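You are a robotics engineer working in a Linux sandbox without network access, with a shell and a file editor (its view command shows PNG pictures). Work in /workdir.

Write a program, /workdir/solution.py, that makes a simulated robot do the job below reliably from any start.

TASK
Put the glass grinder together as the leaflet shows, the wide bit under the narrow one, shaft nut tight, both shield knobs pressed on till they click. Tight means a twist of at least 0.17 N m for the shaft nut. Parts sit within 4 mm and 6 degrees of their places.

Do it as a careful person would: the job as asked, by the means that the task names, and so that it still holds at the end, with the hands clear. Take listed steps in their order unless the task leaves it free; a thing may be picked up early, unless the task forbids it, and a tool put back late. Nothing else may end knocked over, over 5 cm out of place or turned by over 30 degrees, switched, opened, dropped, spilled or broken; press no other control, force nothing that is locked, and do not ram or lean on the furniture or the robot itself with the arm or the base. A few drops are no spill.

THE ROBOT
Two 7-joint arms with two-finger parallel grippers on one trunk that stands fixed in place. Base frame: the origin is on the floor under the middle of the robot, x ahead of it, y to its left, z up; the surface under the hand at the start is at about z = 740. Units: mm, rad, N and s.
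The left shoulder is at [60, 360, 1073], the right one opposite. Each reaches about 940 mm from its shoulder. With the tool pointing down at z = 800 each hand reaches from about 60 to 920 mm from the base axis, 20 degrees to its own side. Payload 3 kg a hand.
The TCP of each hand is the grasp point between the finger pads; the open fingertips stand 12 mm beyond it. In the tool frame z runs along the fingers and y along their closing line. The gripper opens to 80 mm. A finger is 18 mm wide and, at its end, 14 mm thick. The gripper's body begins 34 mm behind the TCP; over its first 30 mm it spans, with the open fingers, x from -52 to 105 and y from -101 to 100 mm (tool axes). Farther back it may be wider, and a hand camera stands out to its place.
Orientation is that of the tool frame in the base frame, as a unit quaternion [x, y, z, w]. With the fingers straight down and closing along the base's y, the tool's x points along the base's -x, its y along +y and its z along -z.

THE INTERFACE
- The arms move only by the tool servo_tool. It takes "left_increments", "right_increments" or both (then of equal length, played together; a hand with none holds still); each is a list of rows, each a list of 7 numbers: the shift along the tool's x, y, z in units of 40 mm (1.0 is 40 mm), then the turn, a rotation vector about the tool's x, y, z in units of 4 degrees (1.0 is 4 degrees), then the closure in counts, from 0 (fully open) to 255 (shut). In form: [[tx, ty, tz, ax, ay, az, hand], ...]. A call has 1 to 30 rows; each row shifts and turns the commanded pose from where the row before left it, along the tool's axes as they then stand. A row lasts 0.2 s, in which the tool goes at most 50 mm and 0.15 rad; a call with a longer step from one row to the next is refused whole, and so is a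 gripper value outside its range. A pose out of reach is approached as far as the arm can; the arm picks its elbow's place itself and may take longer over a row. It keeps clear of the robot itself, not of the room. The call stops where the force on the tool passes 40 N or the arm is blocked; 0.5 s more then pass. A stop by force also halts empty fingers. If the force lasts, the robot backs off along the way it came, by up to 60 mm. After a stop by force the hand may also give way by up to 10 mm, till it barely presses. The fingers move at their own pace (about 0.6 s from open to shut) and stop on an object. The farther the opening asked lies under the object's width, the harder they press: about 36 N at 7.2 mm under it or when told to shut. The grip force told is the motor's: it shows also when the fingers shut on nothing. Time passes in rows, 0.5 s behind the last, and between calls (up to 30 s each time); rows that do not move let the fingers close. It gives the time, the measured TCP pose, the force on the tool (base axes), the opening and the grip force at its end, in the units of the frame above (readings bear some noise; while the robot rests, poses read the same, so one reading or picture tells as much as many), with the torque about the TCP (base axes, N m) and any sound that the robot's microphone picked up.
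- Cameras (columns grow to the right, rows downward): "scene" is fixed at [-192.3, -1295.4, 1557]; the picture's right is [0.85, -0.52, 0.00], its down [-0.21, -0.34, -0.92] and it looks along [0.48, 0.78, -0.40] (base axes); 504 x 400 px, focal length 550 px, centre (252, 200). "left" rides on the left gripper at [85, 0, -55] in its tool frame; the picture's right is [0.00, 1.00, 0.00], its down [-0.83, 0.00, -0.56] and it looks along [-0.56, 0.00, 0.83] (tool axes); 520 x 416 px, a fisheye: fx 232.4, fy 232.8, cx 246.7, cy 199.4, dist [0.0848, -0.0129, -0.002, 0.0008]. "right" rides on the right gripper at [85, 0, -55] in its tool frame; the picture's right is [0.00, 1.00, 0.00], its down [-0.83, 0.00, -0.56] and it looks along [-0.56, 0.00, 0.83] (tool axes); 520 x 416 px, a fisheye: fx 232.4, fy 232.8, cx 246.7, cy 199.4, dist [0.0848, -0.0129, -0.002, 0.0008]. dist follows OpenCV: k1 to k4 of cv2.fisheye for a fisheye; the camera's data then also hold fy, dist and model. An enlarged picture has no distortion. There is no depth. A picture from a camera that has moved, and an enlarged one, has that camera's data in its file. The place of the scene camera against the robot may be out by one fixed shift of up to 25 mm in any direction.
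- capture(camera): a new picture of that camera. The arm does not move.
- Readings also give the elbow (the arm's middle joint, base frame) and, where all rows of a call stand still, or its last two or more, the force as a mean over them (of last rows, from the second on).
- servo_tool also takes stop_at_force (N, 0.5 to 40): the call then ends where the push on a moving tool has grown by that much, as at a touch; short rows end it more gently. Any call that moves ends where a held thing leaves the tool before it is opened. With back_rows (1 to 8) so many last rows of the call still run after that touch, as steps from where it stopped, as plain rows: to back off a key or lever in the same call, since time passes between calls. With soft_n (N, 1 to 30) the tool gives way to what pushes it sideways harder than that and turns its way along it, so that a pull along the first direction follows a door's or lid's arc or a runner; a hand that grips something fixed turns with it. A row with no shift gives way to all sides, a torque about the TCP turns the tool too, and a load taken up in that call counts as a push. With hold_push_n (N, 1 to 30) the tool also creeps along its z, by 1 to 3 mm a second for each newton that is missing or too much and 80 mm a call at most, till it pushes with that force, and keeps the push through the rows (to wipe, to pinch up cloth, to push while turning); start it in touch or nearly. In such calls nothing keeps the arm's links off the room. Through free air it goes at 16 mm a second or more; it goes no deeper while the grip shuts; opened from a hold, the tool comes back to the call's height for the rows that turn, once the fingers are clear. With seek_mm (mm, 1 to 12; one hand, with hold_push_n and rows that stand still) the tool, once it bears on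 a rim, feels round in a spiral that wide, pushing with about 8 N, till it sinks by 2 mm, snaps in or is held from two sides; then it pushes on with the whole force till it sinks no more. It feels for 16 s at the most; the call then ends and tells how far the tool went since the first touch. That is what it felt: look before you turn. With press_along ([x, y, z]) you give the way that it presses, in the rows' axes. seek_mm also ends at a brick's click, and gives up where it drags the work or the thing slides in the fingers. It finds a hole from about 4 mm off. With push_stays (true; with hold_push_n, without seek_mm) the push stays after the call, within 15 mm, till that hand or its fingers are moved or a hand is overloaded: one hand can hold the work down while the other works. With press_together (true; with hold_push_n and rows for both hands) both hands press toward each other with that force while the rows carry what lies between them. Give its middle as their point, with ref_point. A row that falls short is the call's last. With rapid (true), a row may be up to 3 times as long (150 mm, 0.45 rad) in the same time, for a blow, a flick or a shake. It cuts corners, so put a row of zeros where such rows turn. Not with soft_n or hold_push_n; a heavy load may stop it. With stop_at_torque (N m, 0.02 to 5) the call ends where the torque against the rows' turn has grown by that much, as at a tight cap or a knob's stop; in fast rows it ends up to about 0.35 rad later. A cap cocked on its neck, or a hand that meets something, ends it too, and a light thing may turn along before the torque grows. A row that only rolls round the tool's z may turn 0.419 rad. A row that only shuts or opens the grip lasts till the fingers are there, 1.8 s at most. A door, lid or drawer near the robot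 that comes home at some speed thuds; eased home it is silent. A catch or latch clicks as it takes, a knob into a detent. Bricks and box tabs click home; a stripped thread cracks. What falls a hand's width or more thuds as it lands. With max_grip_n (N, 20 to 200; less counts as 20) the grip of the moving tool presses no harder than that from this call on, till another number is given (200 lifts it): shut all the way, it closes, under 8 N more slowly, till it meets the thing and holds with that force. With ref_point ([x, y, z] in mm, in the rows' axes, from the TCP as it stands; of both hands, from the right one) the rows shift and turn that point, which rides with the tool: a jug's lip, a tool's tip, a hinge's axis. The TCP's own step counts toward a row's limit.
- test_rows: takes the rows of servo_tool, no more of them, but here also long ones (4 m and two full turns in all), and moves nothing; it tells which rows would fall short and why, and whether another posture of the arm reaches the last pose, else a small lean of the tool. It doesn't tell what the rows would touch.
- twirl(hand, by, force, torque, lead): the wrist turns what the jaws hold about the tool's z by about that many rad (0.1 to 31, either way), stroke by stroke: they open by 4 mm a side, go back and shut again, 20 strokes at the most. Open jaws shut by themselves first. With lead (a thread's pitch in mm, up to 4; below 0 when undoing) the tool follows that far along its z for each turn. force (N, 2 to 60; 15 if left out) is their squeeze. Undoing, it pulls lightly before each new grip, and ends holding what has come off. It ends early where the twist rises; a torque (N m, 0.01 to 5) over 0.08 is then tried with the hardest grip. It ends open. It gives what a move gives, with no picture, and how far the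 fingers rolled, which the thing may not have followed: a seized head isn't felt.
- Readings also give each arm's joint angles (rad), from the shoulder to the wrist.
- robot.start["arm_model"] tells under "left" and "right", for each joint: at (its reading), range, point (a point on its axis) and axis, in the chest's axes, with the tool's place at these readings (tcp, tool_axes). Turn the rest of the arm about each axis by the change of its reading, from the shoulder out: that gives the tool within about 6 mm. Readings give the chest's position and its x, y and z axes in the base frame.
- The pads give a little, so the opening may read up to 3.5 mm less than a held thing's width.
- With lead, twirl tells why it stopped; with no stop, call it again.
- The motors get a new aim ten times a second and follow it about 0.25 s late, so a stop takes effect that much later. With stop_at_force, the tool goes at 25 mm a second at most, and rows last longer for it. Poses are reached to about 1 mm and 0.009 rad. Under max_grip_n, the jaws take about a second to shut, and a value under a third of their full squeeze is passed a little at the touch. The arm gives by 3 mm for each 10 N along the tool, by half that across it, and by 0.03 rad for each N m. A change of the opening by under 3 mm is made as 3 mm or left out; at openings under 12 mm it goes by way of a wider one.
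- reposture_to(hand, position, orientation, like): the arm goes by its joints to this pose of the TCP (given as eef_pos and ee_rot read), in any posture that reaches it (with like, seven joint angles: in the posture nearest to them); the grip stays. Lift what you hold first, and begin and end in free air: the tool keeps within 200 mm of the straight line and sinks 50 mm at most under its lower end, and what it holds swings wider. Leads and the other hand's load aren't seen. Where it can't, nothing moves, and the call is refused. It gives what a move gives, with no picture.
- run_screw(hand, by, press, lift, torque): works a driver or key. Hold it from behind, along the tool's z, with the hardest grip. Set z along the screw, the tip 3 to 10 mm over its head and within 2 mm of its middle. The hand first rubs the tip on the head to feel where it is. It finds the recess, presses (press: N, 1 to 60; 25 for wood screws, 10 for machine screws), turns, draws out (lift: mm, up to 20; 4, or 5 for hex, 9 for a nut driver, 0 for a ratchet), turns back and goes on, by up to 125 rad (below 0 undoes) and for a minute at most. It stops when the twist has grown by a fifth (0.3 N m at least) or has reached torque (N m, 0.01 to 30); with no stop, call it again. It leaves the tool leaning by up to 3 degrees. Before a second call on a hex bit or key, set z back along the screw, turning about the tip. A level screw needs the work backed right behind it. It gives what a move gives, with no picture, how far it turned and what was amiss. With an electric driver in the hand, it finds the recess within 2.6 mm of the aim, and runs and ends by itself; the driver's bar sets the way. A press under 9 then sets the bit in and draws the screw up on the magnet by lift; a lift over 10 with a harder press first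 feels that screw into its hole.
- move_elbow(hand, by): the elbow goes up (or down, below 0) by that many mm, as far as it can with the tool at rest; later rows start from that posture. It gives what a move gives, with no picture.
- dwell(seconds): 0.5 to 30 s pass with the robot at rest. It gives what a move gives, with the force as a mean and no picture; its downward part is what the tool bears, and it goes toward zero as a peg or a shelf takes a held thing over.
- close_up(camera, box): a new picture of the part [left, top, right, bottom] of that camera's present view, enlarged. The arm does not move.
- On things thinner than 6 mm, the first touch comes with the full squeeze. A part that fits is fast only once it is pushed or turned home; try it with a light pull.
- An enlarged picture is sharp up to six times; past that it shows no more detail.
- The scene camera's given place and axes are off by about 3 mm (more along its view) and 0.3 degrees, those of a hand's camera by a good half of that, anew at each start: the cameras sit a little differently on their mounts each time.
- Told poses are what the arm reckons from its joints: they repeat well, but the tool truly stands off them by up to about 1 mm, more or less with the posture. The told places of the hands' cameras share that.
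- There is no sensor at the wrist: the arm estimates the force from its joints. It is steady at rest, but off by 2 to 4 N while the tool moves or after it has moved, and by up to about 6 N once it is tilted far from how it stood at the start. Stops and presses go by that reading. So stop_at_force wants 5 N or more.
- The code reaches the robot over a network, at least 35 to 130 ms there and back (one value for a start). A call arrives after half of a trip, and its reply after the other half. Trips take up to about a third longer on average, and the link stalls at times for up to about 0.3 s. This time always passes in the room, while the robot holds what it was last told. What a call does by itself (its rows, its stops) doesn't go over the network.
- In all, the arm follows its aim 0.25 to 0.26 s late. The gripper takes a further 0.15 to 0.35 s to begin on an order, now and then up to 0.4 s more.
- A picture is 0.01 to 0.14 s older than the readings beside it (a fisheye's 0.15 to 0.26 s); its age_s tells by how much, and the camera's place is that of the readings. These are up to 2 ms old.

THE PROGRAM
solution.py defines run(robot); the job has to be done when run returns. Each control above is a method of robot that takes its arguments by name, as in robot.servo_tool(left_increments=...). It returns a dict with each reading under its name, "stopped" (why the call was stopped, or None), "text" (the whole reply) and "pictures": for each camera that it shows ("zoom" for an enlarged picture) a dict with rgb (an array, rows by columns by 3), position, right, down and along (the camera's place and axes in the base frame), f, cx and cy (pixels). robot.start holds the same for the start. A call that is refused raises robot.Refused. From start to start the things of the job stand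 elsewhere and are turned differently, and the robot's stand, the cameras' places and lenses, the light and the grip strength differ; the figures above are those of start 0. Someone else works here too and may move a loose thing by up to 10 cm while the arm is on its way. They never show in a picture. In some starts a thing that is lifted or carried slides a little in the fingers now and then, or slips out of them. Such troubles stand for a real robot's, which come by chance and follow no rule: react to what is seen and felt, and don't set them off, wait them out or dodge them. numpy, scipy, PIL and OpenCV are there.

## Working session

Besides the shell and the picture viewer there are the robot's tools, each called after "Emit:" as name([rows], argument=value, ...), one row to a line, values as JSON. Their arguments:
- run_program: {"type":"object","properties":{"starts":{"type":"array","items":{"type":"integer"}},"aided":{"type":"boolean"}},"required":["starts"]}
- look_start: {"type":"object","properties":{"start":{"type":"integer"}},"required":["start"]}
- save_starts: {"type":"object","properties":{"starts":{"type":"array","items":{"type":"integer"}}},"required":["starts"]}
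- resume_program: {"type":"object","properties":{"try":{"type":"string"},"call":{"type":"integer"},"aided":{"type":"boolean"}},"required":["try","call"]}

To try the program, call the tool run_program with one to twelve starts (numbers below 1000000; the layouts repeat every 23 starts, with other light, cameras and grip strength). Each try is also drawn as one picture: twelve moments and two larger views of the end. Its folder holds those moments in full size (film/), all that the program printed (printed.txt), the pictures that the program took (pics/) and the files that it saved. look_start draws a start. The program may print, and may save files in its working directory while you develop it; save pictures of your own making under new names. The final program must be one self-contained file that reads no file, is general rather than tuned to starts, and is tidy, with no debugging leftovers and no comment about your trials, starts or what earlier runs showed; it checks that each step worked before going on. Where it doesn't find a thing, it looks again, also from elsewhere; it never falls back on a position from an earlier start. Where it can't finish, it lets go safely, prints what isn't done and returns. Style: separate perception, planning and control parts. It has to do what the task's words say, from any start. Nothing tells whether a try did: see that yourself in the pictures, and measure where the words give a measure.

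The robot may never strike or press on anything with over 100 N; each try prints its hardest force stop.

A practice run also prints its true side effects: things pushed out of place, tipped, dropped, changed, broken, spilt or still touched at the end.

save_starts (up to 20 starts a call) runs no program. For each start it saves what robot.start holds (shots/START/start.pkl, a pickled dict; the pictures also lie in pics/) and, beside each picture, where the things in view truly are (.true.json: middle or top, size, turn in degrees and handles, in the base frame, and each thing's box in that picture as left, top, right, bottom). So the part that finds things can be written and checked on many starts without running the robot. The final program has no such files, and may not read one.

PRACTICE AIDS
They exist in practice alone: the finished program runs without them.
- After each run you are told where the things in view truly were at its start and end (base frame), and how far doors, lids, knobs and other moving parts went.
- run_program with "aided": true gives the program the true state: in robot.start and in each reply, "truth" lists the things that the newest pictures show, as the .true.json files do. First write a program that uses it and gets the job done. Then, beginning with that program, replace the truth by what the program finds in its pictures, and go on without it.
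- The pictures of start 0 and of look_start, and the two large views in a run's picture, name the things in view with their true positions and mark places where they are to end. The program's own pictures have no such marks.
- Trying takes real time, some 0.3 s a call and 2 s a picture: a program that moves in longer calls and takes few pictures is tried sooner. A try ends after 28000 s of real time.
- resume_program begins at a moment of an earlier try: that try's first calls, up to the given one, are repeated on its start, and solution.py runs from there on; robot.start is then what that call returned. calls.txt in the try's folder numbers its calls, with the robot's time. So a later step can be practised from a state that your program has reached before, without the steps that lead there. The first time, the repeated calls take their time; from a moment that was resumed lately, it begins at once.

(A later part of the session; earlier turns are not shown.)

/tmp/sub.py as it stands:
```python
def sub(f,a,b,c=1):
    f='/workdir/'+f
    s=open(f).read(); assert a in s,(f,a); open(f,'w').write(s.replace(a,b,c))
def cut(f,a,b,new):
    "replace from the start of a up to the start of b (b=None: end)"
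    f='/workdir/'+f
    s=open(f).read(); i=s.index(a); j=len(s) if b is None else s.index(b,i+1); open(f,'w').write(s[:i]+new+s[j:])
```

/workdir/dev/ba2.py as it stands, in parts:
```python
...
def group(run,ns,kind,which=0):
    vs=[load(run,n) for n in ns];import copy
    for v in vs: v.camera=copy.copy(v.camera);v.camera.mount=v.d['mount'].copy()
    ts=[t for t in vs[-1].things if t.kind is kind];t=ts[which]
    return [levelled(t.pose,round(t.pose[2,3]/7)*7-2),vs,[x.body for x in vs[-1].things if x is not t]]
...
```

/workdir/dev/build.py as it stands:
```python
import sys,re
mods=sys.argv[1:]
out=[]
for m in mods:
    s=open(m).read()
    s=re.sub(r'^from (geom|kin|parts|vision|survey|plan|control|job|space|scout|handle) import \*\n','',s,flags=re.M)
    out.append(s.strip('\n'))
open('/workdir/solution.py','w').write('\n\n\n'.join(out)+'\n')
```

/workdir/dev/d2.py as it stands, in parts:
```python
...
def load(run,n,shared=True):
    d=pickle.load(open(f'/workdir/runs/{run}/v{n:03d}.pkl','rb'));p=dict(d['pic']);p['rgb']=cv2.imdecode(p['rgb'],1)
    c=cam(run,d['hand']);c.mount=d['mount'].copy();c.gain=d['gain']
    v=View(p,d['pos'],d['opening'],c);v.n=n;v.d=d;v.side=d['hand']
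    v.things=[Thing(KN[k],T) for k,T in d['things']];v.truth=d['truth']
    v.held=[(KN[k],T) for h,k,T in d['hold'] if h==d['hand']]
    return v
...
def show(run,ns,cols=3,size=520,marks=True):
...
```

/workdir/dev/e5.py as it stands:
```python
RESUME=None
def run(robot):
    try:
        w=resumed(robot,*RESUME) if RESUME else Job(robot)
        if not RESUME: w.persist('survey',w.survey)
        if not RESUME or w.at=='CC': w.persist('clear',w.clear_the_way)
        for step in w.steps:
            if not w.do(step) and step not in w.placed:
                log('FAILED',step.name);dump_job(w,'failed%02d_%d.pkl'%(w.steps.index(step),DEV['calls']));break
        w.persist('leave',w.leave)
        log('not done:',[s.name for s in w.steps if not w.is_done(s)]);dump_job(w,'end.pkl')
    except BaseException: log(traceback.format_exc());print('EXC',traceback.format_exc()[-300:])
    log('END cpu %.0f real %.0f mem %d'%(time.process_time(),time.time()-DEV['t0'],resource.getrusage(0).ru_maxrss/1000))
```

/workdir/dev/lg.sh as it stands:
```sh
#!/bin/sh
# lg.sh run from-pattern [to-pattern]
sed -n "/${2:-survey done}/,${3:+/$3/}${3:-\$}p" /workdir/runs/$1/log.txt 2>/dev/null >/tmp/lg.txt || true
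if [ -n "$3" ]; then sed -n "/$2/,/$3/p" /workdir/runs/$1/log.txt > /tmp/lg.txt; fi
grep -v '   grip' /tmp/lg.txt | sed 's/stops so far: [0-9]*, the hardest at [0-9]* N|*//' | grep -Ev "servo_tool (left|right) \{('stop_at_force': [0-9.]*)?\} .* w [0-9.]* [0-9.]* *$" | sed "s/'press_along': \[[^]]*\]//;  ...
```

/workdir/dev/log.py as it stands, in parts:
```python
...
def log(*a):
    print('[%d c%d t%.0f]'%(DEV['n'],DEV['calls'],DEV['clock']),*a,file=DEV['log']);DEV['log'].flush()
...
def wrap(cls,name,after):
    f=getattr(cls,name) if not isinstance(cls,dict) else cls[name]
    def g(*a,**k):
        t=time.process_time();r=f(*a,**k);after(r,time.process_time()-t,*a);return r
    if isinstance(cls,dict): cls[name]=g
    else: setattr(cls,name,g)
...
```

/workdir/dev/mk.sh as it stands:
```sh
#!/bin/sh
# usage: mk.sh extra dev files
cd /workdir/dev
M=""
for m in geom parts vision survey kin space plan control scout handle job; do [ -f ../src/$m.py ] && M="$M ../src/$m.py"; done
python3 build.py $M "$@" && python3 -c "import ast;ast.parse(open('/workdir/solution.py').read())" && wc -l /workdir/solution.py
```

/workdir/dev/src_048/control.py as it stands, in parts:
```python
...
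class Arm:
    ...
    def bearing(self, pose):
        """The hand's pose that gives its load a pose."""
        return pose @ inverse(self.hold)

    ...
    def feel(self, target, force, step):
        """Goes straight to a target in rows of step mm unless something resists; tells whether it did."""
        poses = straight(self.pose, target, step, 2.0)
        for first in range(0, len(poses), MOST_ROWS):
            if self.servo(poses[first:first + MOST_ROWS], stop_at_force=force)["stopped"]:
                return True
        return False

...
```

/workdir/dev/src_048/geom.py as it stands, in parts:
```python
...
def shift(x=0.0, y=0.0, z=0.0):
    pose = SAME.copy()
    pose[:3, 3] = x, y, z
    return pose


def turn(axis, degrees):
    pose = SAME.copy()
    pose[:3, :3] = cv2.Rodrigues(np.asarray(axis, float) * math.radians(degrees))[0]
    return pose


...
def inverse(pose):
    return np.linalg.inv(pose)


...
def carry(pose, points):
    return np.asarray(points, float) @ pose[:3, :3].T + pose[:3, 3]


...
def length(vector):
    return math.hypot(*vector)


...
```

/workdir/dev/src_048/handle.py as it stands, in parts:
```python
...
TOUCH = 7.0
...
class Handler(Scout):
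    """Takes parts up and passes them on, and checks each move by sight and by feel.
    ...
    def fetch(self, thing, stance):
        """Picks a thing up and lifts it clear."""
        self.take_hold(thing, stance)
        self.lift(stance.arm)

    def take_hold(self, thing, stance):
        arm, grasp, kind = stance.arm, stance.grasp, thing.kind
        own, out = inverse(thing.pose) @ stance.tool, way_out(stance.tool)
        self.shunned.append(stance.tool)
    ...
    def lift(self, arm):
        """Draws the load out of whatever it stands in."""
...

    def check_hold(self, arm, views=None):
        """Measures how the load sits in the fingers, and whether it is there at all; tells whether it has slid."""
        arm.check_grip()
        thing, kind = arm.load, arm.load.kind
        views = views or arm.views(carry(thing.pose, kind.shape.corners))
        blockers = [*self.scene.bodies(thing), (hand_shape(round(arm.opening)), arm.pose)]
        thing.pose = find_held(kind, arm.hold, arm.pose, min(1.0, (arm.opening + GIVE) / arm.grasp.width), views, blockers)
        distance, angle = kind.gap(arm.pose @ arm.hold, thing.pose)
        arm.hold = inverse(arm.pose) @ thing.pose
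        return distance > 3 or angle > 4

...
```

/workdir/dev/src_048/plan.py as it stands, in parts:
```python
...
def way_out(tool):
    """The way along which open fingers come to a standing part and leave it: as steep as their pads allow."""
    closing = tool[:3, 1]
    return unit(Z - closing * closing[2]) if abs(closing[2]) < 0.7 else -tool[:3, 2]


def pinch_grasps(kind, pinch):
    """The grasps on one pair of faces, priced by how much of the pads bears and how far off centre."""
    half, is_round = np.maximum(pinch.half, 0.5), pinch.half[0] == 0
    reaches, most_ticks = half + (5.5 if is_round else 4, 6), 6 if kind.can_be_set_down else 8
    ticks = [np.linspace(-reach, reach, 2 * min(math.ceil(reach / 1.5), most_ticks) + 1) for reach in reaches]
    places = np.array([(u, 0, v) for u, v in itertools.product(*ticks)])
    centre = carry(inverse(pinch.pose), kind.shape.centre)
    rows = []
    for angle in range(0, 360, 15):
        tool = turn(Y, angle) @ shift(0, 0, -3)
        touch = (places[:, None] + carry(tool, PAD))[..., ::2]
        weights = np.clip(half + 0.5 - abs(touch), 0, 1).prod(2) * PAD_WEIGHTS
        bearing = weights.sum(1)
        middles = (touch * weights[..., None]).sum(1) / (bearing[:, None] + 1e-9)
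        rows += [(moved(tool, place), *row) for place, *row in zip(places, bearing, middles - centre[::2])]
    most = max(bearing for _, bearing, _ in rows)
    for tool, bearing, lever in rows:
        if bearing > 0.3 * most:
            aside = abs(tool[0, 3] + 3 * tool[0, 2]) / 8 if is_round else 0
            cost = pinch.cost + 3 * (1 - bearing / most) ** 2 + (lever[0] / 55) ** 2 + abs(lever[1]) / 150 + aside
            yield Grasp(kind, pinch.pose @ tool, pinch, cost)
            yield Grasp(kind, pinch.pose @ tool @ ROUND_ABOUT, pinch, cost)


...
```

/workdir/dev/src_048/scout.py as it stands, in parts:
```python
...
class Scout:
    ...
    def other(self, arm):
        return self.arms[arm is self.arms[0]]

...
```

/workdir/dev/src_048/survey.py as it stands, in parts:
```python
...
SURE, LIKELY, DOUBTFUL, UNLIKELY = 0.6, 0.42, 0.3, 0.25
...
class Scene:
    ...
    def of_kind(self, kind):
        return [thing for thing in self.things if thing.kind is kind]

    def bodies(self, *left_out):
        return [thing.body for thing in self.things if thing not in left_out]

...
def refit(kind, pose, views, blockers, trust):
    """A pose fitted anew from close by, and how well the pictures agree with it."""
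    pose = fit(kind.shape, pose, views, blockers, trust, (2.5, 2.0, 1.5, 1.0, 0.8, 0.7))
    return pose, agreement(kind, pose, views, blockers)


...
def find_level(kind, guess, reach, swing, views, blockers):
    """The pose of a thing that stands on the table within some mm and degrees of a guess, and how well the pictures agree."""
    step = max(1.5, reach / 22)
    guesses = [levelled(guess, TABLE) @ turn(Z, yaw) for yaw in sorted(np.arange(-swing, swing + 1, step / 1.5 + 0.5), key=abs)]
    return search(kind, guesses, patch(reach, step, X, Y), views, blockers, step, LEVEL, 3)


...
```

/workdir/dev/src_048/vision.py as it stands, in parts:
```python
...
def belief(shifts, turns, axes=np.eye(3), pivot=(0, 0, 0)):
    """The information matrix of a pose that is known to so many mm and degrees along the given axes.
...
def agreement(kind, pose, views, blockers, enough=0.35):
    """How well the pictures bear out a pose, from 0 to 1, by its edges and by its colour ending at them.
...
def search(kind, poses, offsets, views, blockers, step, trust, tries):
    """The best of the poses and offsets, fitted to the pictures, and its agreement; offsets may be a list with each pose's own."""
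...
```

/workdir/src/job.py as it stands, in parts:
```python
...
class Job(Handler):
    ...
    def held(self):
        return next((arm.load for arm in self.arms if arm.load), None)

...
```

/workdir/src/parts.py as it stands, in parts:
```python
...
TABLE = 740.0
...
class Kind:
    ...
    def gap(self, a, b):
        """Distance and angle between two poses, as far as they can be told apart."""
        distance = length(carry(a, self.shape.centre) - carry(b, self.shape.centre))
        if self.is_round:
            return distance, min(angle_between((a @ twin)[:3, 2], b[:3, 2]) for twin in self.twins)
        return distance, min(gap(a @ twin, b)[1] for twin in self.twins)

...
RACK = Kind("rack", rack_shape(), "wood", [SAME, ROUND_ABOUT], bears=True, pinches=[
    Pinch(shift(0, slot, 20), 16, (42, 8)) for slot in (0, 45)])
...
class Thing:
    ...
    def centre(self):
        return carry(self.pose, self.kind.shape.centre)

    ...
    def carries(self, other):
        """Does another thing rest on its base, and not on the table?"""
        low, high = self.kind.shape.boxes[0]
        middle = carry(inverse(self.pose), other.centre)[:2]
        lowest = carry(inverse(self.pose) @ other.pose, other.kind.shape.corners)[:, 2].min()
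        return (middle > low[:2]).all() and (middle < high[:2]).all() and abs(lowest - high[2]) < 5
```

```bash
cd /workdir/dev; W=190 ./lg.sh 051_start204 '===== wide guard' '===== narrow guard' | head -40; cat > t63.py <<'E'
import glob,re,sys
from d2 import *
# after each lift of a guard out of the rack: how the rack agrees, and true heights of the other guards
for lg in sorted(glob.glob('/workdir/runs/0[345]*_start*/log.txt')):
    run=lg.split('/')[-2];L=[l for l in open(lg) if ' grip ' not in l]
    for i,l in enumerate(L):
        if re.search(r'near (wide|narrow) guard',l) and i+1<len(L) and re.search(r'held (wide|narrow) guard',L[i+1]):
            ns=eval(re.search(r'(\[[\d, ]+\]) [\d.]+s$',L[i+1].strip()).group(1))
            try: vs=[load(run,n) for n in ns]
            except Exception as e: continue
            v=vs[0];racks=[t for t in v.things if t.kind is RACK]
            if not racks or not v.held: continue
            rack=racks[0];k,T=v.held[0]
            if length((carry(v.tool@T,k.shape.centre)-rack.centre)[:2])>75: continue
            bl=[t.body for t in v.things if t is not rack]
            p,s=refit(RACK,rack.pose,vs,bl,belief((1,1,0.5),(0.05,0.05,0.5)))
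            zs=[t['centre'][2] for t in v.truth if 'guard' in t['name'] and length(t['centre'][:2]-rack.centre[:2])<75]
            lean=np.degrees(np.arcsin((inverse(rack.pose)@v.tool@T)[1,2]))
            print(run,ns,k.name[:1],'slot %3.0f lean %4.1f'%(carry(inverse(rack.pose)@v.tool@T,k.shape.centre)[1],lean),'a %.2f refit %.2f d %.1f'%(agreement(RACK,rack.pose,vs,bl,0.15),s,gap(p,rack.pose)[0]),zs)
E
python3 t63.py > /tmp/t63.txt; wc -l /tmp/t63.txt; sort -k9,9 /tmp/t63.txt | awk '{print}' | python3 -c "
import sys,re
L=sys.stdin.readlines();L.sort(key=lambda l:float(re.search(r' a (\S+)',l).group(1)));print(''.join(L[:25]))"
```

```text
[147 c741 t1288] ===== wide guard state10_741.pkl cpu 78 real 1081
[147 c741 t1288] route wide guard [805. -286. 795.] ('0.3', 'right', '[805. -285. 822.] yaw 0 lean 2', 'direct [536. -34. 880.] yaw -8 lean 0') 0.8s
[148 c746 t1300] near wide guard [804.6 -286. 795.1] yaw 0.3 tilt 2.2 err [-0.4 -0. 1.1] d [-0.6 0.2 -0.2 -0.2 0.3 0.2] s 0.86 [147]
[149 c759 t1314] held wide guard d(tool) [-0. 0. 0. -0.1 -0. 0. ] err [0.2 0.3 1. ] [148]
[149 c759 t1314] route wide guard [804. -286. 842.] ('0.1', 'right', '[804. -285. 869.] yaw 0 lean 2', 'direct [536. -34. 880.] yaw -8 lean 0')
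[149 c760 t1318] right {} [714.6, -201.8, 999.3] F [-0.8, -0.9, -0.3] w 0.0 33.2 heard: thud|stop 14: the held thing left the tool
[149 c762 t1320] MISHAP the wide guard is not in the fingers
[151 c770 t1332] examine wide guard [750.9 -241.1 805.2] yaw -1.1 tilt 171.5 err [-0.1 0.9 -3.8] score 0.78 10.5s
[151 c770 t1332] route wide guard [751. -241. 805.] ('0.5', 'right', '[746. -240. 838.] yaw 179 lean 9', 'direct [536. -34. 886.] yaw 172 lean 0') 0.7s
[152 c774 t1348] near wide guard [751. -241.9 805.2] yaw -1.2 tilt 170.9 err [-0. 0.1 -3.8] d [0. -0.8 0. -1.7 -0.1 -0.4] s 0.74 [151]
[153 c788 t1365] held wide guard d(tool) [0. 0. -0. 0. 0. 0.1] err [-0.1 0.5 -4.3] [152]
[153 c788 t1365] route wide guard [750. -242. 894.] ('0.0', 'right', '[745. -240. 927.] yaw 178 lean 9', 'direct [536. -34. 886.] yaw 172 lean 0')
[154 c793 t1374] group housing d [0. -0.6 1.3 0. 0.1 -0. ] err [0.4 0.1 1.3] s 0.68 [153]
[155 c794 t1374] held wide guard d(tool) [0. 0.1 -0. -0.1 0. 0. ] err [-1.1 0.6 -4. ] [154]
[156 c798 t1382] held wide guard d(tool) [1.1 0. -5.3 -0. 0.7 -0. ] err [-0. -0.6 1.3] [155]
[156 c798 t1382] MISHAP the wide guard has slid in the fingers
[156 c799 t1384] route wide guard [537. -35. 942.] ('0.0', 'right', '[536. -34. 970.] yaw 172 lean 1', 'direct [536. -35. 882.] yaw 172 lean 1')
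[157 c803 t1388] group housing d [0.2 -0. 1.2 0. 0.1 -0. ] err [0.5 0.1 1.2] s 0.73 [156]
[158 c804 t1388] held wide guard d(tool) [-0. -0. -0. -0.1 -0. -0. ] err [0.1 0.2 1.4] [157]
[159 c808 t1396] held wide guard d(tool) [-0.2 0. -0.3 -0. 0. -0. ] err [-0. 0.3 1.6] [158]
[160 c812 t1401] held wide guard d(tool) [-0. -0. -0. -0. -0. -0.] err [-0. 0.5 2.2] [159]
[160 c812 t1401] group housing d [0.1 0.6 0.8 0. 0. 0. ] err [0.4 0.7 0.8] s 0.58 [156, 159] 0.2s
[160 c821 t1411] lowered, left 1.1
[162 c828 t1421] SEATED [1.8 -1. ] s 0.76 TRUE off [1. -2. -0.] tilt 3 [160, 161]
[162 c828 t1421] ===== narrow guard state11_828.pkl cpu 92 real 1216
152 /tmp/t63.txt
048_start48 [244] n slot  46 lean -2.4 a 0.08 refit 0.08 d 0.0 [831.0]
051_start200 [171, 172] w slot -48 lean  4.5 a 0.08 refit 0.11 d 0.6 [841.0, 841.0, 841.0]
046_start28 [201] n slot  47 lean -4.2 a 0.09 refit 0.10 d 0.4 [841.0]
051_start205 [162] w slot -42 lean -1.4 a 0.10 refit 0.81 d 2.3 [841.0, 794.0, 794.0]
041_start2 [66] n slot  45 lean -4.0 a 0.11 refit 0.12 d 0.4 [794.0, 842.0]
048_start49 [159] n slot  47 lean -1.7 a 0.15 refit 0.66 d 2.4 [842.0, 794.0]
044_start12 [219] n slot   1 lean -4.0 a 0.24 refit 0.82 d 1.3 [841.0]
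038_start10 [151] n slot   0 lean -2.5 a 0.25 refit 0.78 d 1.3 [841.0]
038_start10 [143] n slot  46 lean -2.0 a 0.27 refit 0.76 d 1.3 [841.0, 794.0]
040_start0 [182] n slot  45 lean -2.8 a 0.27 refit 0.80 d 1.7 [841.0]
042_start15 [182] n slot  47 lean -3.0 a 0.29 refit 0.79 d 1.3 [841.0, 794.0]
044_start22 [197] n slot  48 lean -0.8 a 0.29 refit 0.80 d 1.9 [841.0]
046_start41 [185] n slot  48 lean -1.6 a 0.29 refit 0.87 d 1.9 [831.0]
048_start49 [148, 149] w slot -44 lean -2.1 a 0.34 refit 0.74 d 2.3 [841.0, 794.0, 794.0]
038_start4 [137] w slot -46 lean -0.7 a 0.35 refit 0.59 d 0.8 [841.0, 794.0, 794.0]
040_start4 [190] n slot  45 lean -2.2 a 0.35 refit 0.91 d 1.4 [842.0]
051_start205 [170] n slot   3 lean -2.8 a 0.35 refit 0.78 d 1.2 [794.0, 842.0]
039_start4 [186] n slot  46 lean -2.6 a 0.36 refit 0.90 d 1.3 [842.0]
044_start1 [186] n slot  45 lean -2.5 a 0.36 refit 0.86 d 1.5 [841.0]
039_start9 [176] n slot   2 lean -2.8 a 0.39 refit 0.77 d 1.1 [841.0]
040_start16 [176] n slot  48 lean -4.3 a 0.39 refit 0.59 d 0.8 [841.0, 794.0]
043_start18 [168, 169] w slot -44 lean -1.4 a 0.39 refit 0.78 d 1.3 [841.0, 794.0, 794.0]
048_start47 [193] n slot  48 lean -2.6 a 0.40 refit 0.85 d 1.2 [842.0]
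042_start3 [185] n slot   2 lean -2.1 a 0.42 refit 0.81 d 1.1 [840.0]
051_start204 [171] n slot  48 lean -2.2 a 0.43 refit 0.79 d 1.1 [842.0]
```

```bash
cd /workdir/dev; python3 - <<'E'
from d2 import *
ims=[]
for run,n in (('048_start48',244),('046_start28',201),('041_start2',66),('051_start205',162),('048_start49',159),('040_start16',176)):
    show(run,[n],1,480);ims.append(cv2.imread('/tmp/m.png'))
cv2.imwrite('/tmp/m.png',np.vstack([np.hstack(ims[:3]),np.hstack(ims[3:])]))
E
for r in "048_start48 244" "046_start28 201" "041_start2 66"; do set -- $r; grep -A4 "^\[$(($2+1)) " ../runs/$1/log.txt | grep -v ' grip ' | head -6 | cut -c1-170; echo; done; python3 -c "
import re
L=open('/tmp/t63.txt').readlines();print(sorted(float(re.search(r'refit (\S+)',l).group(1)) for l in L)[:20])"
```

```text
[245 c1272 t2193]    held narrow guard d(tool) [-0.  -0.2  0.  -0.  -0.  -0.1] err [ 4.7  0.6 10.6] tr(yaw 4.0 tilt 5) [244] 0.0s
[245 c1272 t2193] route narrow guard [903. -38. 842.] ('0.5', 'right', '[877. -39. 881.] yaw -175 lean 30', 'direct [663. 145. 891.] yaw -179 lean 30') 0.0s
[246 c1276 t2199]    group housing d [ 0.3  0.3  1.6  0.   0.  -0. ] err [0.6 0.1 1.6] tr(yaw -89.0 tilt 0) s 0.69 [245] 0.1s
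[247 c1277 t2199]    held narrow guard d(tool) [ 0.   0.   0.  -0.2 -0.   0.3] err [ 4.3  0.  10.3] tr(yaw 1.0 tilt 5) [246] 0.0s

[202 c1063 t1779]    held narrow guard d(tool) [ 0.  -0.3 -0.   0.4 -0.   0.1] err [ 0.2  0.8 -0.5] tr(yaw 0.0 tilt 4) [201] 0.0s
[202 c1063 t1779] route narrow guard [ 819. -215.  840.] ('0.4', 'right', '[ 814. -214.  862.] yaw -180 lean 16', 'direct [650. 190. 874.] yaw 178 lean 15') 0.0s
[203 c1067 t1787]    group housing d [-0.8 -0.3  0.9 -0.   0.   0. ] err [0.1 0.4 0.9] tr(yaw 88.0 tilt 0) s 0.81 [202] 0.1s
[204 c1068 t1787]    held narrow guard d(tool) [ 0.   0.3  0.  -0.6  0.   0. ] err [-0.7  0.3 -0.5] tr(yaw -2.0 tilt 0) [203] 0.0s

[67 c270 t457]    held narrow guard d(tool) [ 0. -0. -0. -0.  0. -0.] err [-0.1  0.6 -0. ] tr(yaw 5.0 tilt 4) [66] 0.0s
[67 c270 t457] route narrow guard [903. -39. 842.] ('3.6', 'right', '[878. -39. 881.] yaw -174 lean 30', 'handover') 2.3s
[68 c277 t471]    held narrow guard d(tool) [-0.   0.  -0.  -0.1 -0.   0.2] err [ 0.  -0.  -0.7] tr(yaw 27.0 tilt 103) [67] 0.0s
[69 c281 t479]    refit narrow guard [ 605.2   17.  1052.4] yaw 26.9 tilt 76.6 err [ 0.2 -0.  -0.6] tr(yaw 27.0 tilt 103) d [ 0.1 -0.   0.1  0.1 -0.1 -0.1] s 0.77 [68]

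[0.08, 0.1, 0.11, 0.12, 0.54, 0.56, 0.58, 0.58, 0.59, 0.59, 0.59, 0.6, 0.6, 0.6, 0.62, 0.64, 0.64, 0.65, 0.65, 0.65]
```

View /tmp/m.png

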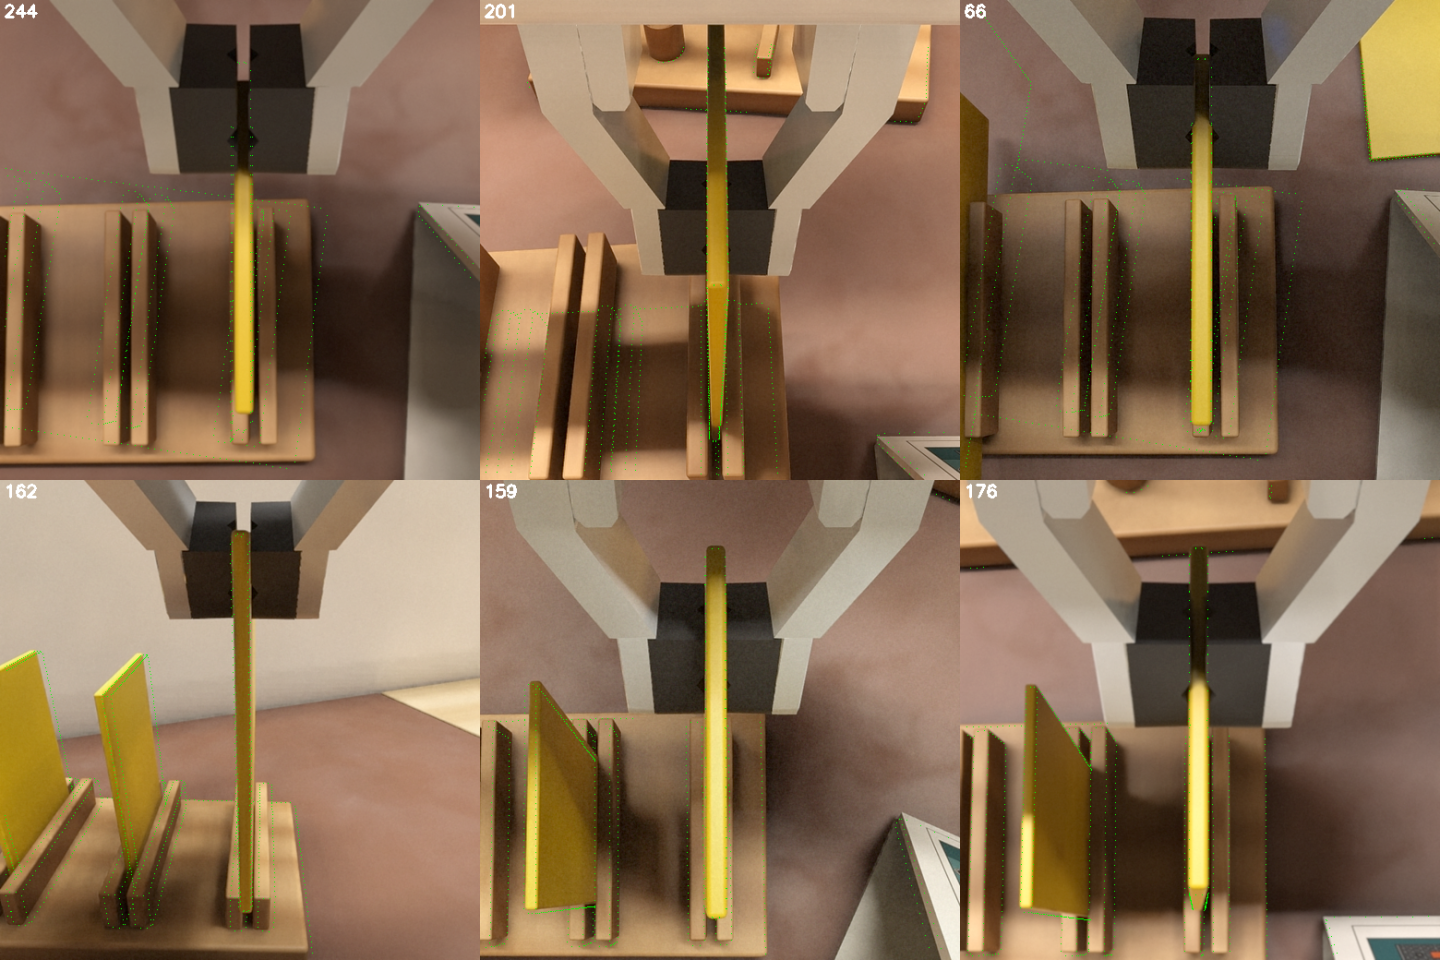

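```bash
cd /workdir/dev; sed -e "s/p,s=refit(RACK,rack.pose,vs,bl,belief((1,1,0.5),(0.05,0.05,0.5)))/p,s=find_level(RACK,rack.pose,12,9,vs,bl)/" t63.py > t64.py; time python3 t64.py > /tmp/t64.txt; python3 -c "
import sys,re
L=open('/tmp/t64.txt').readlines();L.sort(key=lambda l:float(re.search(r'refit (\S+)',l).group(1)));print(''.join(L[:8]));print([l for l in L if 'start48 [244' in l or 'start2 [66' in l])"; grep -n "^def \|^class " ../src/geom.py | cut -c1-120; grep -n -A6 "^def turn\|^def withdrawn" ../src/geom.py ../src/space.py | cut -c1-170
```

```text
046_start28 [201] n slot  47 lean -4.2 a 0.09 refit 0.12 d 5.1 [841.0]
051_start200 [171, 172] w slot -48 lean  4.5 a 0.08 refit 0.24 d 12.0 [841.0, 841.0, 841.0]
051_start204 [148] w slot -43 lean -2.2 a 0.53 refit 0.49 d 2.0 [841.0, 794.0, 794.0]
046_start28 [185] w slot -47 lean  4.0 a 0.49 refit 0.54 d 0.5 [842.0, 794.0, 794.0]
038_start10 [135] w slot -43 lean -1.8 a 0.55 refit 0.57 d 0.3 [841.0, 794.0, 794.0]
040_start16 [176] n slot  48 lean -4.3 a 0.39 refit 0.58 d 1.0 [841.0, 794.0]
044_start10 [163] n slot  46 lean -2.6 a 0.59 refit 0.58 d 0.4 [841.0, 794.0]
046_start37 [148] w slot -44 lean -1.4 a 0.52 refit 0.59 d 1.2 [841.0, 794.0, 794.0]

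['041_start2 [66] n slot  45 lean -4.0 a 0.11 refit 0.80 d 8.4 [794.0, 842.0]\n', '048_start48 [244] n slot  46 lean -2.4 a 0.08 refit 0.83 d 6.6 [831.0]\n']
23:def shift(x=0.0, y=0.0, z=0.0):
29:def turn(axis, degrees):
35:def frame(rotation, origin):
41:def inverse(pose):
45:def moved(pose, offset):
49:def carry(pose, points):
53:def dot(a, b):
57:def cross(a, b):
61:def unit(vectors):
66:def length(vector):
70:def rotvec(rotation):
74:def nudged(pose, step, about):
80:def angle_of(cosine):
84:def angle_between(a, b):
88:def gap(a, b):
93:def between(a, b, share):
98:def heading(vector):
102:def flat_pose(x, y, z, yaw):
106:def levelled(pose, z):
110:def ring(count):
116:class Shape:
310:def clearance(shape, pose, other, other_pose, cap):
../src/geom.py:29:def turn(axis, degrees):
../src/geom.py-30-    pose = SAME.copy()
../src/geom.py-31-    pose[:3, :3] = cv2.Rodrigues(np.asarray(axis, float) * math.radians(degrees))[0]
../src/geom.py-32-    return pose
../src/geom.py-33-
../src/geom.py-34-
../src/geom.py-35-def frame(rotation, origin):
--
../src/space.py:84:def withdrawn(arm, pose, offset):
../src/space.py-85-    """A pose of the hand shifted, and drawn toward the shoulder where that would take it out of reach."""
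../src/space.py-86-    most = max(FULL_STRETCH - 12, arm.kinematics.stretch(pose))
../src/space.py-87-    inward = unit((arm.kinematics.shoulder - pose[:3, 3]) * (1, 1, 0))
../src/space.py-88-    pose = moved(pose, offset)
../src/space.py-89-    return moved(pose, inward * max(0.0, 1.1 * (arm.kinematics.stretch(pose) - most)))
../src/space.py-90-
real	0m10.768s
user	0m10.400s
sys	0m0.134s
```

```bash
cd /workdir; cat > /tmp/ed.py <<'E'
from sub import *
sub('src/handle.py','''        self.take_hold(thing, stance)
        self.lift(stance.arm)
''','''        self.take_hold(thing, stance)
        for rack in self.scene.of_kind(RACK):
            if rack.has_in_slot(thing):
                return self.unrack(stance.arm, rack)
        return self.lift(stance.arm)
''')
sub('src/handle.py','''    def check_hold(self, arm, views=None):''','''    def unrack(self, arm, rack):
        """Draws a guard out of its slot, upright; should it jam and take the rack along, it goes back and leans outward."""
        for pose in [leant_outward(arm.load, rack, lean) for lean in (0.0, 2.0, 3.5)]:
            arm.feel(arm.bearing(pose), TOUCH, 3.0)
            self.lift(arm)
            views = arm.views(carry(rack.pose, RACK.shape.corners))
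            if find_level(RACK, rack.pose, 12, 9, views, self.scene.bodies(rack))[1] > (DOUBTFUL + LIKELY) / 2:
                return

    def check_hold(self, arm, views=None):''')
sub('src/plan.py','''def pinch_grasps(kind, pinch):''','''def leant_outward(guard, rack, lean):
    """The pose of a guard that is swung in its slot till it leans away from the rack's middle by so many degrees."""
    up, (along, across, _) = way_out(guard.pose), rack.pose[:3, :3].T
    pivot = guard.centre + up * (TABLE + 20 - guard.centre[2])
    swing = math.degrees(up @ across) - math.copysign(lean, (pivot - rack.centre) @ across)
    return shift(*pivot) @ turn(along, swing) @ shift(*-pivot) @ guard.pose


def pinch_grasps(kind, pinch):''')
sub('src/parts.py','''abs(lowest - high[2]) < 5''','''abs(lowest - high[2]) < 5

    def has_in_slot(self, other):
        return other.kind.wobble > 1 and self.carries(other) and abs(other.pose[:3, 1] @ self.pose[:3, 1]) > 0.99''')
E
cp dev/sub.py /tmp/; PYTHONPATH=/tmp python3 /tmp/ed.py; python3 - <<'E'
import cv2,numpy as np,glob
ims=[cv2.imread(f'/workdir/shots/{s}/pics/'+sorted(__import__('os').listdir(f'/workdir/shots/{s}/pics'))[0].replace('.json','.png').replace('left','scene').replace('.true','')) for s in (0,1,2,3,4,5)]
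print([i is None for i in ims])
cv2.imwrite('/tmp/m.png',np.vstack([np.hstack(ims[:3]),np.hstack(ims[3:])]))
E
sed -n '200,498p' src/plan.py
```

```text
[False, False, False, False, False, False]
        true = thing.pose @ thing.kind.symmetries
        poses = true[:, None] @ np.array([pinch.about(turn(X, a) @ turn(Z, b)) for a, b in pairs])
        tips = abs((poses - true[:, None])[..., 2, :3] @ pinch.pose[:3, 1])
        return poses[tips < 0.3], np.tile([length(pair) for pair in pairs], (len(true), 1))[tips < 0.3]
    return poses_for


def broadside(kind, pose, way, least):
    """For a station: the poses of a thing in which a pinch closes along a way, by at least some cosine."""
    def poses_for(pinch):
        poses = pose @ kind.symmetries
        return exactly(poses[abs((poses @ pinch.pose)[:, :3, 1] @ unit(way)) >= least])(pinch)
    return poses_for


def dropping(kind, lie, spot):
    """For a station: the poses at a spot out of which a thing, let go, settles between the fingers in a given way."""
    def poses_for(pinch):
        poses, skews = [], []
        for twin in kind.symmetries[::len(kind.symmetries) // len(kind.twins) // 2 if kind.is_round else 1]:
            level = carry(lie @ twin, kind.shape.corners) @ np.array([np.cross(Z, (lie @ twin @ pinch.pose)[:3, 1]), Z]).T
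            steady = math.degrees(math.atan2(*np.ptp(level, axis=0))) / 2
            for tilt, yaw in itertools.product((0, -steady / 2, steady / 2, -steady, steady), range(0, 360, 20)):
                poses.append(kind.resting(turn(Z, yaw) @ lie @ twin @ pinch.about(turn(Y, tilt)), *spot))
                skews.append(16 * abs(tilt) / (steady + 1e-9))
        return np.array(poses), np.array(skews)
    return poses_for


class Held:
    """Stands in for a station where the part is in a hand already."""

    def __init__(self, arm):
        self.arm, self.bounds = arm, np.zeros(1)
        self.grasps = [Grasp(arm.load.kind, inverse(arm.hold), arm.grasp.pinch)]
        self.grasps[0].fits = True

    def best(self, k):
        return Stance(self.arm, self.grasps[k], self.arm.pose, 0.0, self.grasps[k].opening)


def best_carry(start, end, limit=np.inf):
    """The cheapest grasp that serves at two stations: its cost and both stances, or None."""
    own = np.array([grasp.cost for grasp in start.grasps])
    bounds, best, found = own + start.bounds + end.bounds, None, 0
    for k in np.argsort(bounds):
        if bounds[k] >= limit or found == 25:
            break
        place = end.best(k)
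        pick = place and own[k] + place.cost + start.bounds[k] < limit and start.best(k)
        if pick:
            found += 1
            if own[k] + pick.cost + place.cost < limit:
                limit = own[k] + pick.cost + place.cost
                best = (limit, pick, place)
    return best


def best_pick(station, limit=np.inf):
    """The cheapest stance at a station, or None."""
    found = best_carry(station, station, 2 * limit)
    return found and found[1]


def spread_out(station):
    """A station's cheapest stances, one for each turn and neighbourhood of the grasp."""
    chosen, costs = {}, [grasp.cost for grasp in station.grasps] + station.bounds
    for k in np.argsort(costs)[:np.isfinite(costs).sum()]:
        pose = station.grasps[k].pose
        key = (*np.round(pose[:3, :3].ravel(), 2), *np.round((pose[:3, 3] + 3 * pose[:3, 2]) / 11))
        if len(chosen) < 250 and key not in chosen and station.best(k):
            chosen[key] = station.best(k)
    return list(chosen.values())


def find_meeting(giver, taker, giving, taking, space):
    """Where two hands can both hold a part, given their grasps: the cost and the part's pose, or None."""
    wrists = [carry(grasp.pose, (0, 0, -200)) for grasp in (giving, taking)]
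    middle = (giving.pose[:3, 3] + taking.pose[:3, 3]) / 2
    across = unit(wrists[0] - wrists[1]) * giver.side
    ahead = unit(np.cross(across, np.cross(middle - sum(wrists) / 2, across)))
    own = inverse(frame(np.stack([np.cross(across, ahead), across, ahead], 1), middle))
    parts = np.array([shift(x, 0, z) @ turn(Z, yaw) @ turn(Y, 180 - pitch) @ own for (x, z), yaw, pitch
                      in itertools.product(((500, 980), (600, 1060)), (0, -25, 25), (-15, 10, 35, 60))])
    costs, postures = np.zeros(len(parts)), []
    for arm, grasp in ((giver, giving), (taker, taking)):
        joints, spare = arm.kinematics.solve(parts @ grasp.pose)
        costs += joint_cost(spare - 0.1) + 0.2 * reach_cost(arm, parts @ grasp.pose)
        postures.append(joints)
    for k in np.argsort(costs)[:np.isfinite(costs).sum()]:
        hands = [(hand_shape(grasp.opening), parts[k] @ grasp.pose) for grasp in (giving, taking)]
        other = Space(arm_bodies(giver, hands[0][1], postures[0][k], giving.opening))
        if (all(space.room(*body, 30) >= 30 for body in (*hands, (giving.kind.shape, parts[k])))
                and other.link_room(taker, postures[1][k]) > 25):
            return costs[k], parts[k]
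    return None


def hands_are_apart(giving, taking):
    """Can one hand come to a part, and the other leave it, along their fingers?"""
    return all(clearance(hand_shape(giving.opening), giving.pose @ shift(0, 0, -a),
                         hand_shape(taking.opening), taking.pose @ shift(0, 0, -b), 9.0) > 8.0
               for a, b in ((0, 0), (0, 25), (25, 0), (0, 60), (60, 0)))


def best_handover(start, end, space):
    """The cheapest route on which one hand picks a part and the other takes it from there, or None."""
    picks = spread_out(start)
    places = picks and spread_out(end)
    if not places:
        return None
    twins = start.grasps[0].kind.symmetries
    giving = np.array([stance.grasp.pose for stance in picks])[:, None, None]
    taking = (twins[None] @ np.array([stance.grasp.pose for stance in places])[:, None])[None]
    own = [np.array([stance.grasp.cost + stance.cost for stance in stances]) for stances in (picks, places)]
    apart = [np.linalg.norm((giving @ (0, 0, depth, 1) - taking @ (0, 0, depth, 1)), axis=-1) for depth in (3, -50, -200)]
    costs = own[0][:, None, None] + own[1][:, None] + 2 * np.maximum(0, 1 - apart[2] / 330)
    costs = np.where((apart[0] > 27) & (apart[1] > 75) & (apart[2] > 250), costs, np.inf)
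    for flat_index in np.argsort(costs, axis=None)[:min(6000, np.isfinite(costs).sum())]:
        i, j, s = np.unravel_index(flat_index, costs.shape)
        first, second = picks[i].grasp, replace(places[j].grasp, pose=taking[0, j, s])
        meeting = hands_are_apart(first, second) and find_meeting(start.arm, end.arm, first, second, space)
        if meeting:
            give, take = (Stance(arm, grasp, meeting[1] @ grasp.pose, 0.0, grasp.opening)
                          for arm, grasp in ((start.arm, first), (end.arm, second)))
            return Route(costs[i, j, s] + meeting[0] + 2.0, picks[i], give=give, take=take)
    return None


def find_free_spot(arms, space):
    """A bare place on the table that both hands reach."""
    spots = np.array([(x, y, TABLE + 8) for x in range(380, 720, 15) for y in range(-220, 221, 15)], float)
    space = space.above_table()
    room = np.min([space.distance(spots + Z * rise, 160.0) - rise / 3 for rise in (0, 60, 120)], axis=0)
    far = np.max([np.linalg.norm(spots[:, :2] - arm.kinematics.shoulder[:2], axis=1) for arm in arms], axis=0)
    return spots[np.argmax(np.minimum(room, 110) - np.maximum(far - 700, 0) - far / 20)] - Z * 8


def seat_station(arm, space, step, seat, grasps, among=True, least=LEAST_ROOM):
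    if step.screwed:
        among = among & np.array([abs(grasp.pose[2, 2]) > 0.995 and length(grasp.pose[:2, 3]) < 2 for grasp in grasps])
    return Station(arm, space, exactly(seat @ step.kind.symmetries), grasps, among, least)


def plan_regrip(arms, step, seat, space):
    """The stance in which a hand can hold a part all the way down to its seat, or None."""
    for least, arm in itertools.product((LEAST_ROOM, 0.0), arms):
        stance = best_pick(seat_station(arm, space, step, seat, grasps_of(step.kind), least=least))
        if stance:
            return stance
    return None


def touches_of(thing):
    """Poses in which the parted fingertips hover over a flat thing, priced by how far off its middle."""
    lie = thing.kind.lie_of(thing.pose)
    low, high = np.sort(carry(lie, np.array(thing.kind.shape.boxes[0])), axis=0)
    pinch, touches = Pinch(SAME, 16, (0, 0)), []
    places = itertools.product(*np.linspace(low + 12, high - 12, 5).T[:2], [high[2] + HOVER])
    for place, yaw, lean in itertools.product(places, range(0, 360, 15), (0, -20, -35, -46)):
        tool = tool_pose(place, yaw, lean) @ shift(9, 0, -12)
        tips = carry(tool, [(-9, 24 * side, 12) for side in SIDES])[:, :2]
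        if (tips > low[:2]).all() and (tips < high[:2]).all():
            touches.append(Grasp(thing.kind, inverse(lie) @ tool, pinch, length((place - (low + high) / 2)[:2]) / 60))
    return touches


def best_drag(arms, thing, space, goal):
    """The cheapest route on which a hand's fingertips draw a flat thing toward a goal, or None."""
    home, shape, touches = unit((goal - thing.centre) * (1, 1, 0)), thing.kind.shape, touches_of(thing)
    space = space.above_table()
    least, ends = min(8.0, space.room(shape, thing.pose, 8.0) - 1), []
    for swing in range(-80, 81, 10):
        poses = (moved(thing.pose, carry(turn(Z, swing), home) * far) for far in range(10, 151, 10))
        ends += list(itertools.takewhile(lambda pose: space.room(shape, pose, 8.0) >= least, poses))[2:]
    starts = [Station(arm, space, exactly(thing.pose[None]), touches) for arm in arms]
    for end in sorted(ends, key=lambda pose: length(carry(pose, shape.centre) - goal))[:60:4]:
        found = [found for start in starts if (found := best_carry(
            start, Station(start.arm, space, exactly(end[None]), touches, start.bounds < np.inf)))]
        for cost, first, last in sorted(found, key=lambda found: found[0]):
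            if space.lets_pass(hand_shape(first.opening), straight(first.tool, last.tool, 15.0), LEAST_ROOM):
                return Route(cost + 20, first, drag=last)
    return None


def best_rest(start, thing, space, spot, limit):
    """The cheapest route that sets a thing down at a spot, more upright than it was or else nearer; or None."""
    kind, best = thing.kind, None
    tilt = min(angle_between((thing.pose @ twin)[:3, 2], Z) for twin in kind.twins)
    most = tilt - 20 if length((thing.centre - spot)[:2]) < 60 else tilt + 20 if kind.can_be_set_down else np.inf
    for lie in kind.lies if kind.can_be_set_down else kind.lies[1:2]:
        its_tilt = min(angle_between((lie @ twin)[:3, 2], Z) for twin in kind.twins)
        detour = 2.0 + its_tilt / 15
        if (its_tilt < most or start.arm.load) and detour + start.bounds.min() < limit:
            end = Station(start.arm, space, dropping(kind, lie, spot), start.grasps, start.bounds < np.inf)
            found = best_carry(start, end, limit - detour)
            if found:
                limit = found[0] + detour
                best = Route(limit, found[1], rest=found[2])
    return best


def best_route(arms, starts, thing, step, seat, space, spot):
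    """The cheapest route from some stations to a thing's seat or toward it, or None; without a step, to the spot."""
    kind, best = thing.kind, Route(np.inf, None)
    is_held = starts[0].arm.load is thing
    for start in starts if step else ():
        end = seat_station(start.arm, space, step, seat, start.grasps, start.bounds < np.inf, -0.5 if is_held else LEAST_ROOM)
        found = best_carry(start, end, best.cost)
        best = Route(found[0], found[1], place=found[2]) if found else best
    best.cost *= 1 + kind.is_soft
    for start in starts if best.cost >= (np.inf if is_held else 6.0) else ():
        if kind.can_be_set_down:
            best = best_rest(start, thing, space, spot, best.cost) or best
        elif step and (is_held or not kind.bears or thing.pose[2, 2] < 0):
            route = best_handover(start, seat_station(arms[start.arm is arms[0]], space, step, seat, grasps_of(kind)), space)
            best = route if route and route.cost < best.cost else best
    for start in starts if not best.pick and kind in (FENCE, POST, NARROW_GUARD) else ():
        best = best_rest(start, thing, space, spot, best.cost) or best
    return best if best.pick else None


def standing(arms, thing, space, shunned=()):
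    """Each arm's station for a thing just as it stands."""
    return [Station(arm, space, exactly(thing.pose @ thing.kind.symmetries), grasps_of(thing.kind, thing.is_flat_guard), shunned=shunned)
            for arm in arms]


def askew(arm, thing, space, among=True, shunned=()):
    """The station for a thing that the fingers may swing or tip a little as they shut."""
    return Station(arm, space, roughly(thing), grasps_of(thing.kind, thing.is_flat_guard), among, shunned=shunned, part=thing.body)


def plan_route(arms, thing, step, seat, space, spot, shunned):
    """How to bring a thing, held or not, to its seat or nearer to it; None if no hand can do that."""
    held = [Held(arm) for arm in arms if arm.load is thing]
    route = best_route(arms, held or standing(arms, thing, space, shunned), thing, step, seat, space, spot)
    if held or route and route.pick.cost < 4:
        return route
    if thing.kind.bears:
        shoulder = min((arm.kinematics.shoulder for arm in arms), key=lambda shoulder: length(shoulder - thing.centre))
        return route or best_drag(arms, thing, space, shoulder)
    starts = [askew(arm, thing, space, shunned=shunned) for arm in arms]
    route = best_route(arms, starts, thing, step, seat, space, spot) or route
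    if not route and thing.kind is NARROW_GUARD and thing.is_flat_guard:
        return best_drag(arms, thing, space, spot)
    return route


def displaced(things, way):
    return [(thing.kind.shape, moved(thing.pose, way)) for thing in things]


def plan_slide(arms, group, way, bodies, shunned=()):
    """By which of its things, and in what stance, a hand can take a group and slide it some way; or None."""
    for handle in (thing for thing in group if thing.kind in HANDLES[group[0].kind]):
        if handle.kind.wobble > 1 and abs(unit(way) @ handle.pose[:3, 1]) < 0.97:
            continue
        rest, least = [thing for thing in group if thing is not handle], 0.85 * (group[0].kind is HOUSING)
        stations = ([Station(arm, Space(bodies + displaced(rest, offset)), broadside(handle.kind, moved(handle.pose, offset), way, least),
                             grasps_of(handle.kind), shunned=shunned) for offset in (0 * way, way)] for arm in arms)
        found = [found for pair in stations if (found := best_carry(*pair))]
        for _, stance, _ in sorted(found, key=lambda found: found[0]):
            if Space(bodies).lets_pass(hand_shape(stance.opening), straight(stance.tool, moved(stance.tool, way), 15.0), 3.0):
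                return handle, stance
    return None


def free_slides(group, direction, small, firm, can_be_picked):
    """The ways in one direction by which a group can be slid, each with the small things that it would run into."""
    least, in_the_way = min(firm.room(*member.body, 6.0) for member in group) - 1, set()
    for far in range(15, 226, 15):
        there = Space(displaced(group, direction * far))
        in_the_way |= {other for other in small if other not in group and there.room(*other.body, 3.0) < 3}
        if min(firm.room(*body, 6.0) for body in there.bodies) < least or not all(map(can_be_picked, in_the_way)):
            break
        if far >= 30:
            yield direction * far, list(in_the_way)


def plan_room(arms, thing, groups, scene):
    """The least slide of a neighbouring group after which a hand can pick a thing, or None.

    It returns the group, the way, and the small things that have to be taken out of that way first.
    """
    small, options = [other for other in scene.things if other.kind.can_be_set_down and other is not thing], []
    unhindered = [askew(arm, thing, Space(scene.fixtures)) for arm in arms]
    likely = [station.bounds + [grasp.cost for grasp in station.grasps] < 6 for station in unhindered]

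    @functools.cache
    def can_be_picked(other):
        return any(best_pick(askew(arm, other, Space(scene.fixtures + scene.bodies(other)))) for arm in arms)

    def helps(group, way, in_the_way):
        space = Space(scene.fixtures + scene.bodies(thing, *group, *in_the_way) + displaced(group, way - 12 * unit(way)))
        return any(best_pick(askew(arm, thing, space, among), 7.5) for arm, among in zip(arms, likely))

    for group in groups:
        if clearance(*thing.body, *group[0].body, 150.0) < 150 and helps(group, -1000 * Z, small):
```

View /tmp/m.png

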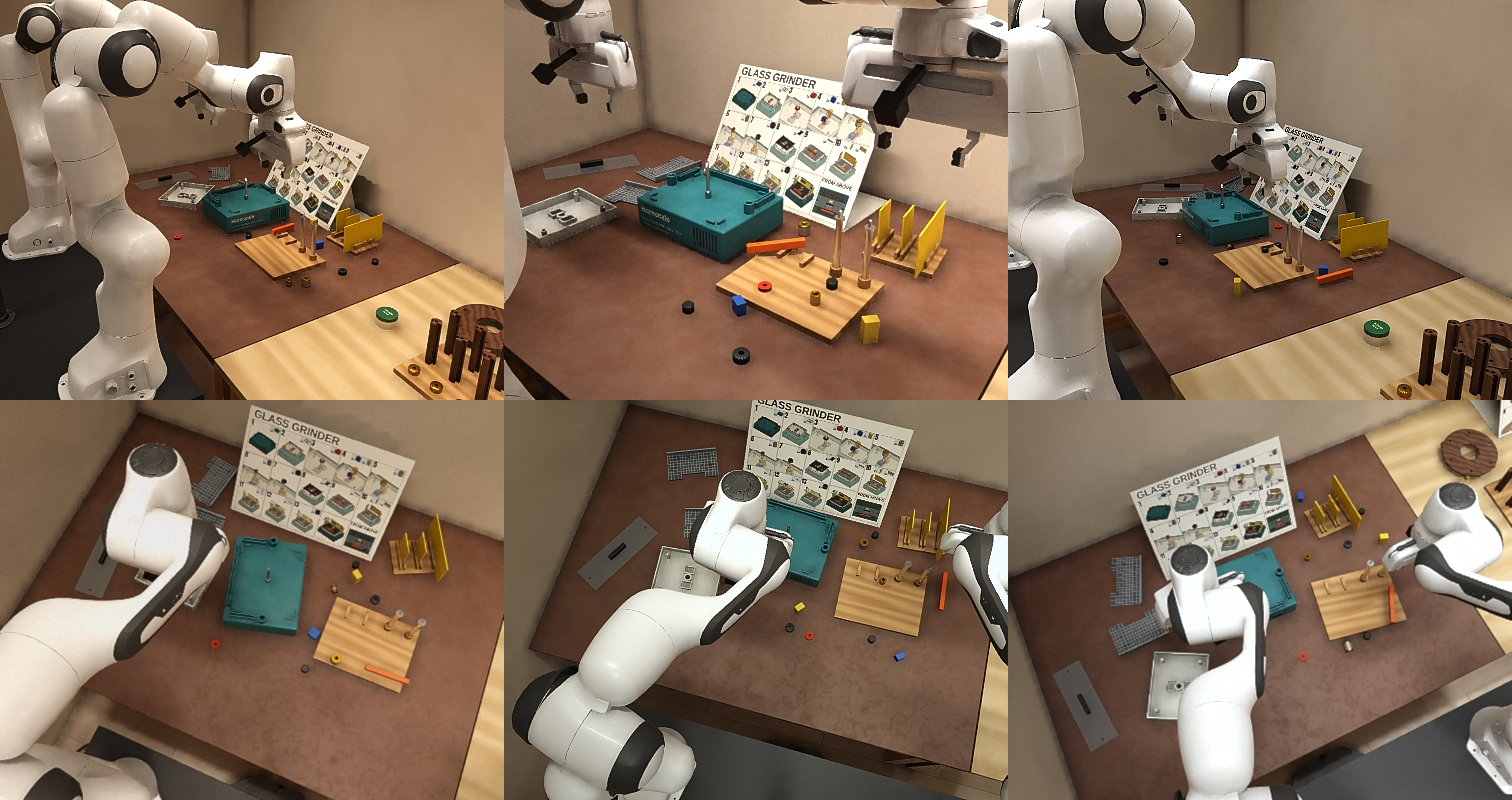

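```bash
cd /workdir/dev; cat >> log.py <<'E'
wrap(globals(),'find_level',lambda r,dt,k,g,*a:k is RACK and log('   RACK stays %.2f d %.1f'%(r[1],gap(r[0],g)[0])))
E
./mk.sh log.py e5.py; python3 und.py
```

```text
3388 /workdir/solution.py
unused globals ['_mi', 'rel']
unused methods []
unknown self attrs []
```

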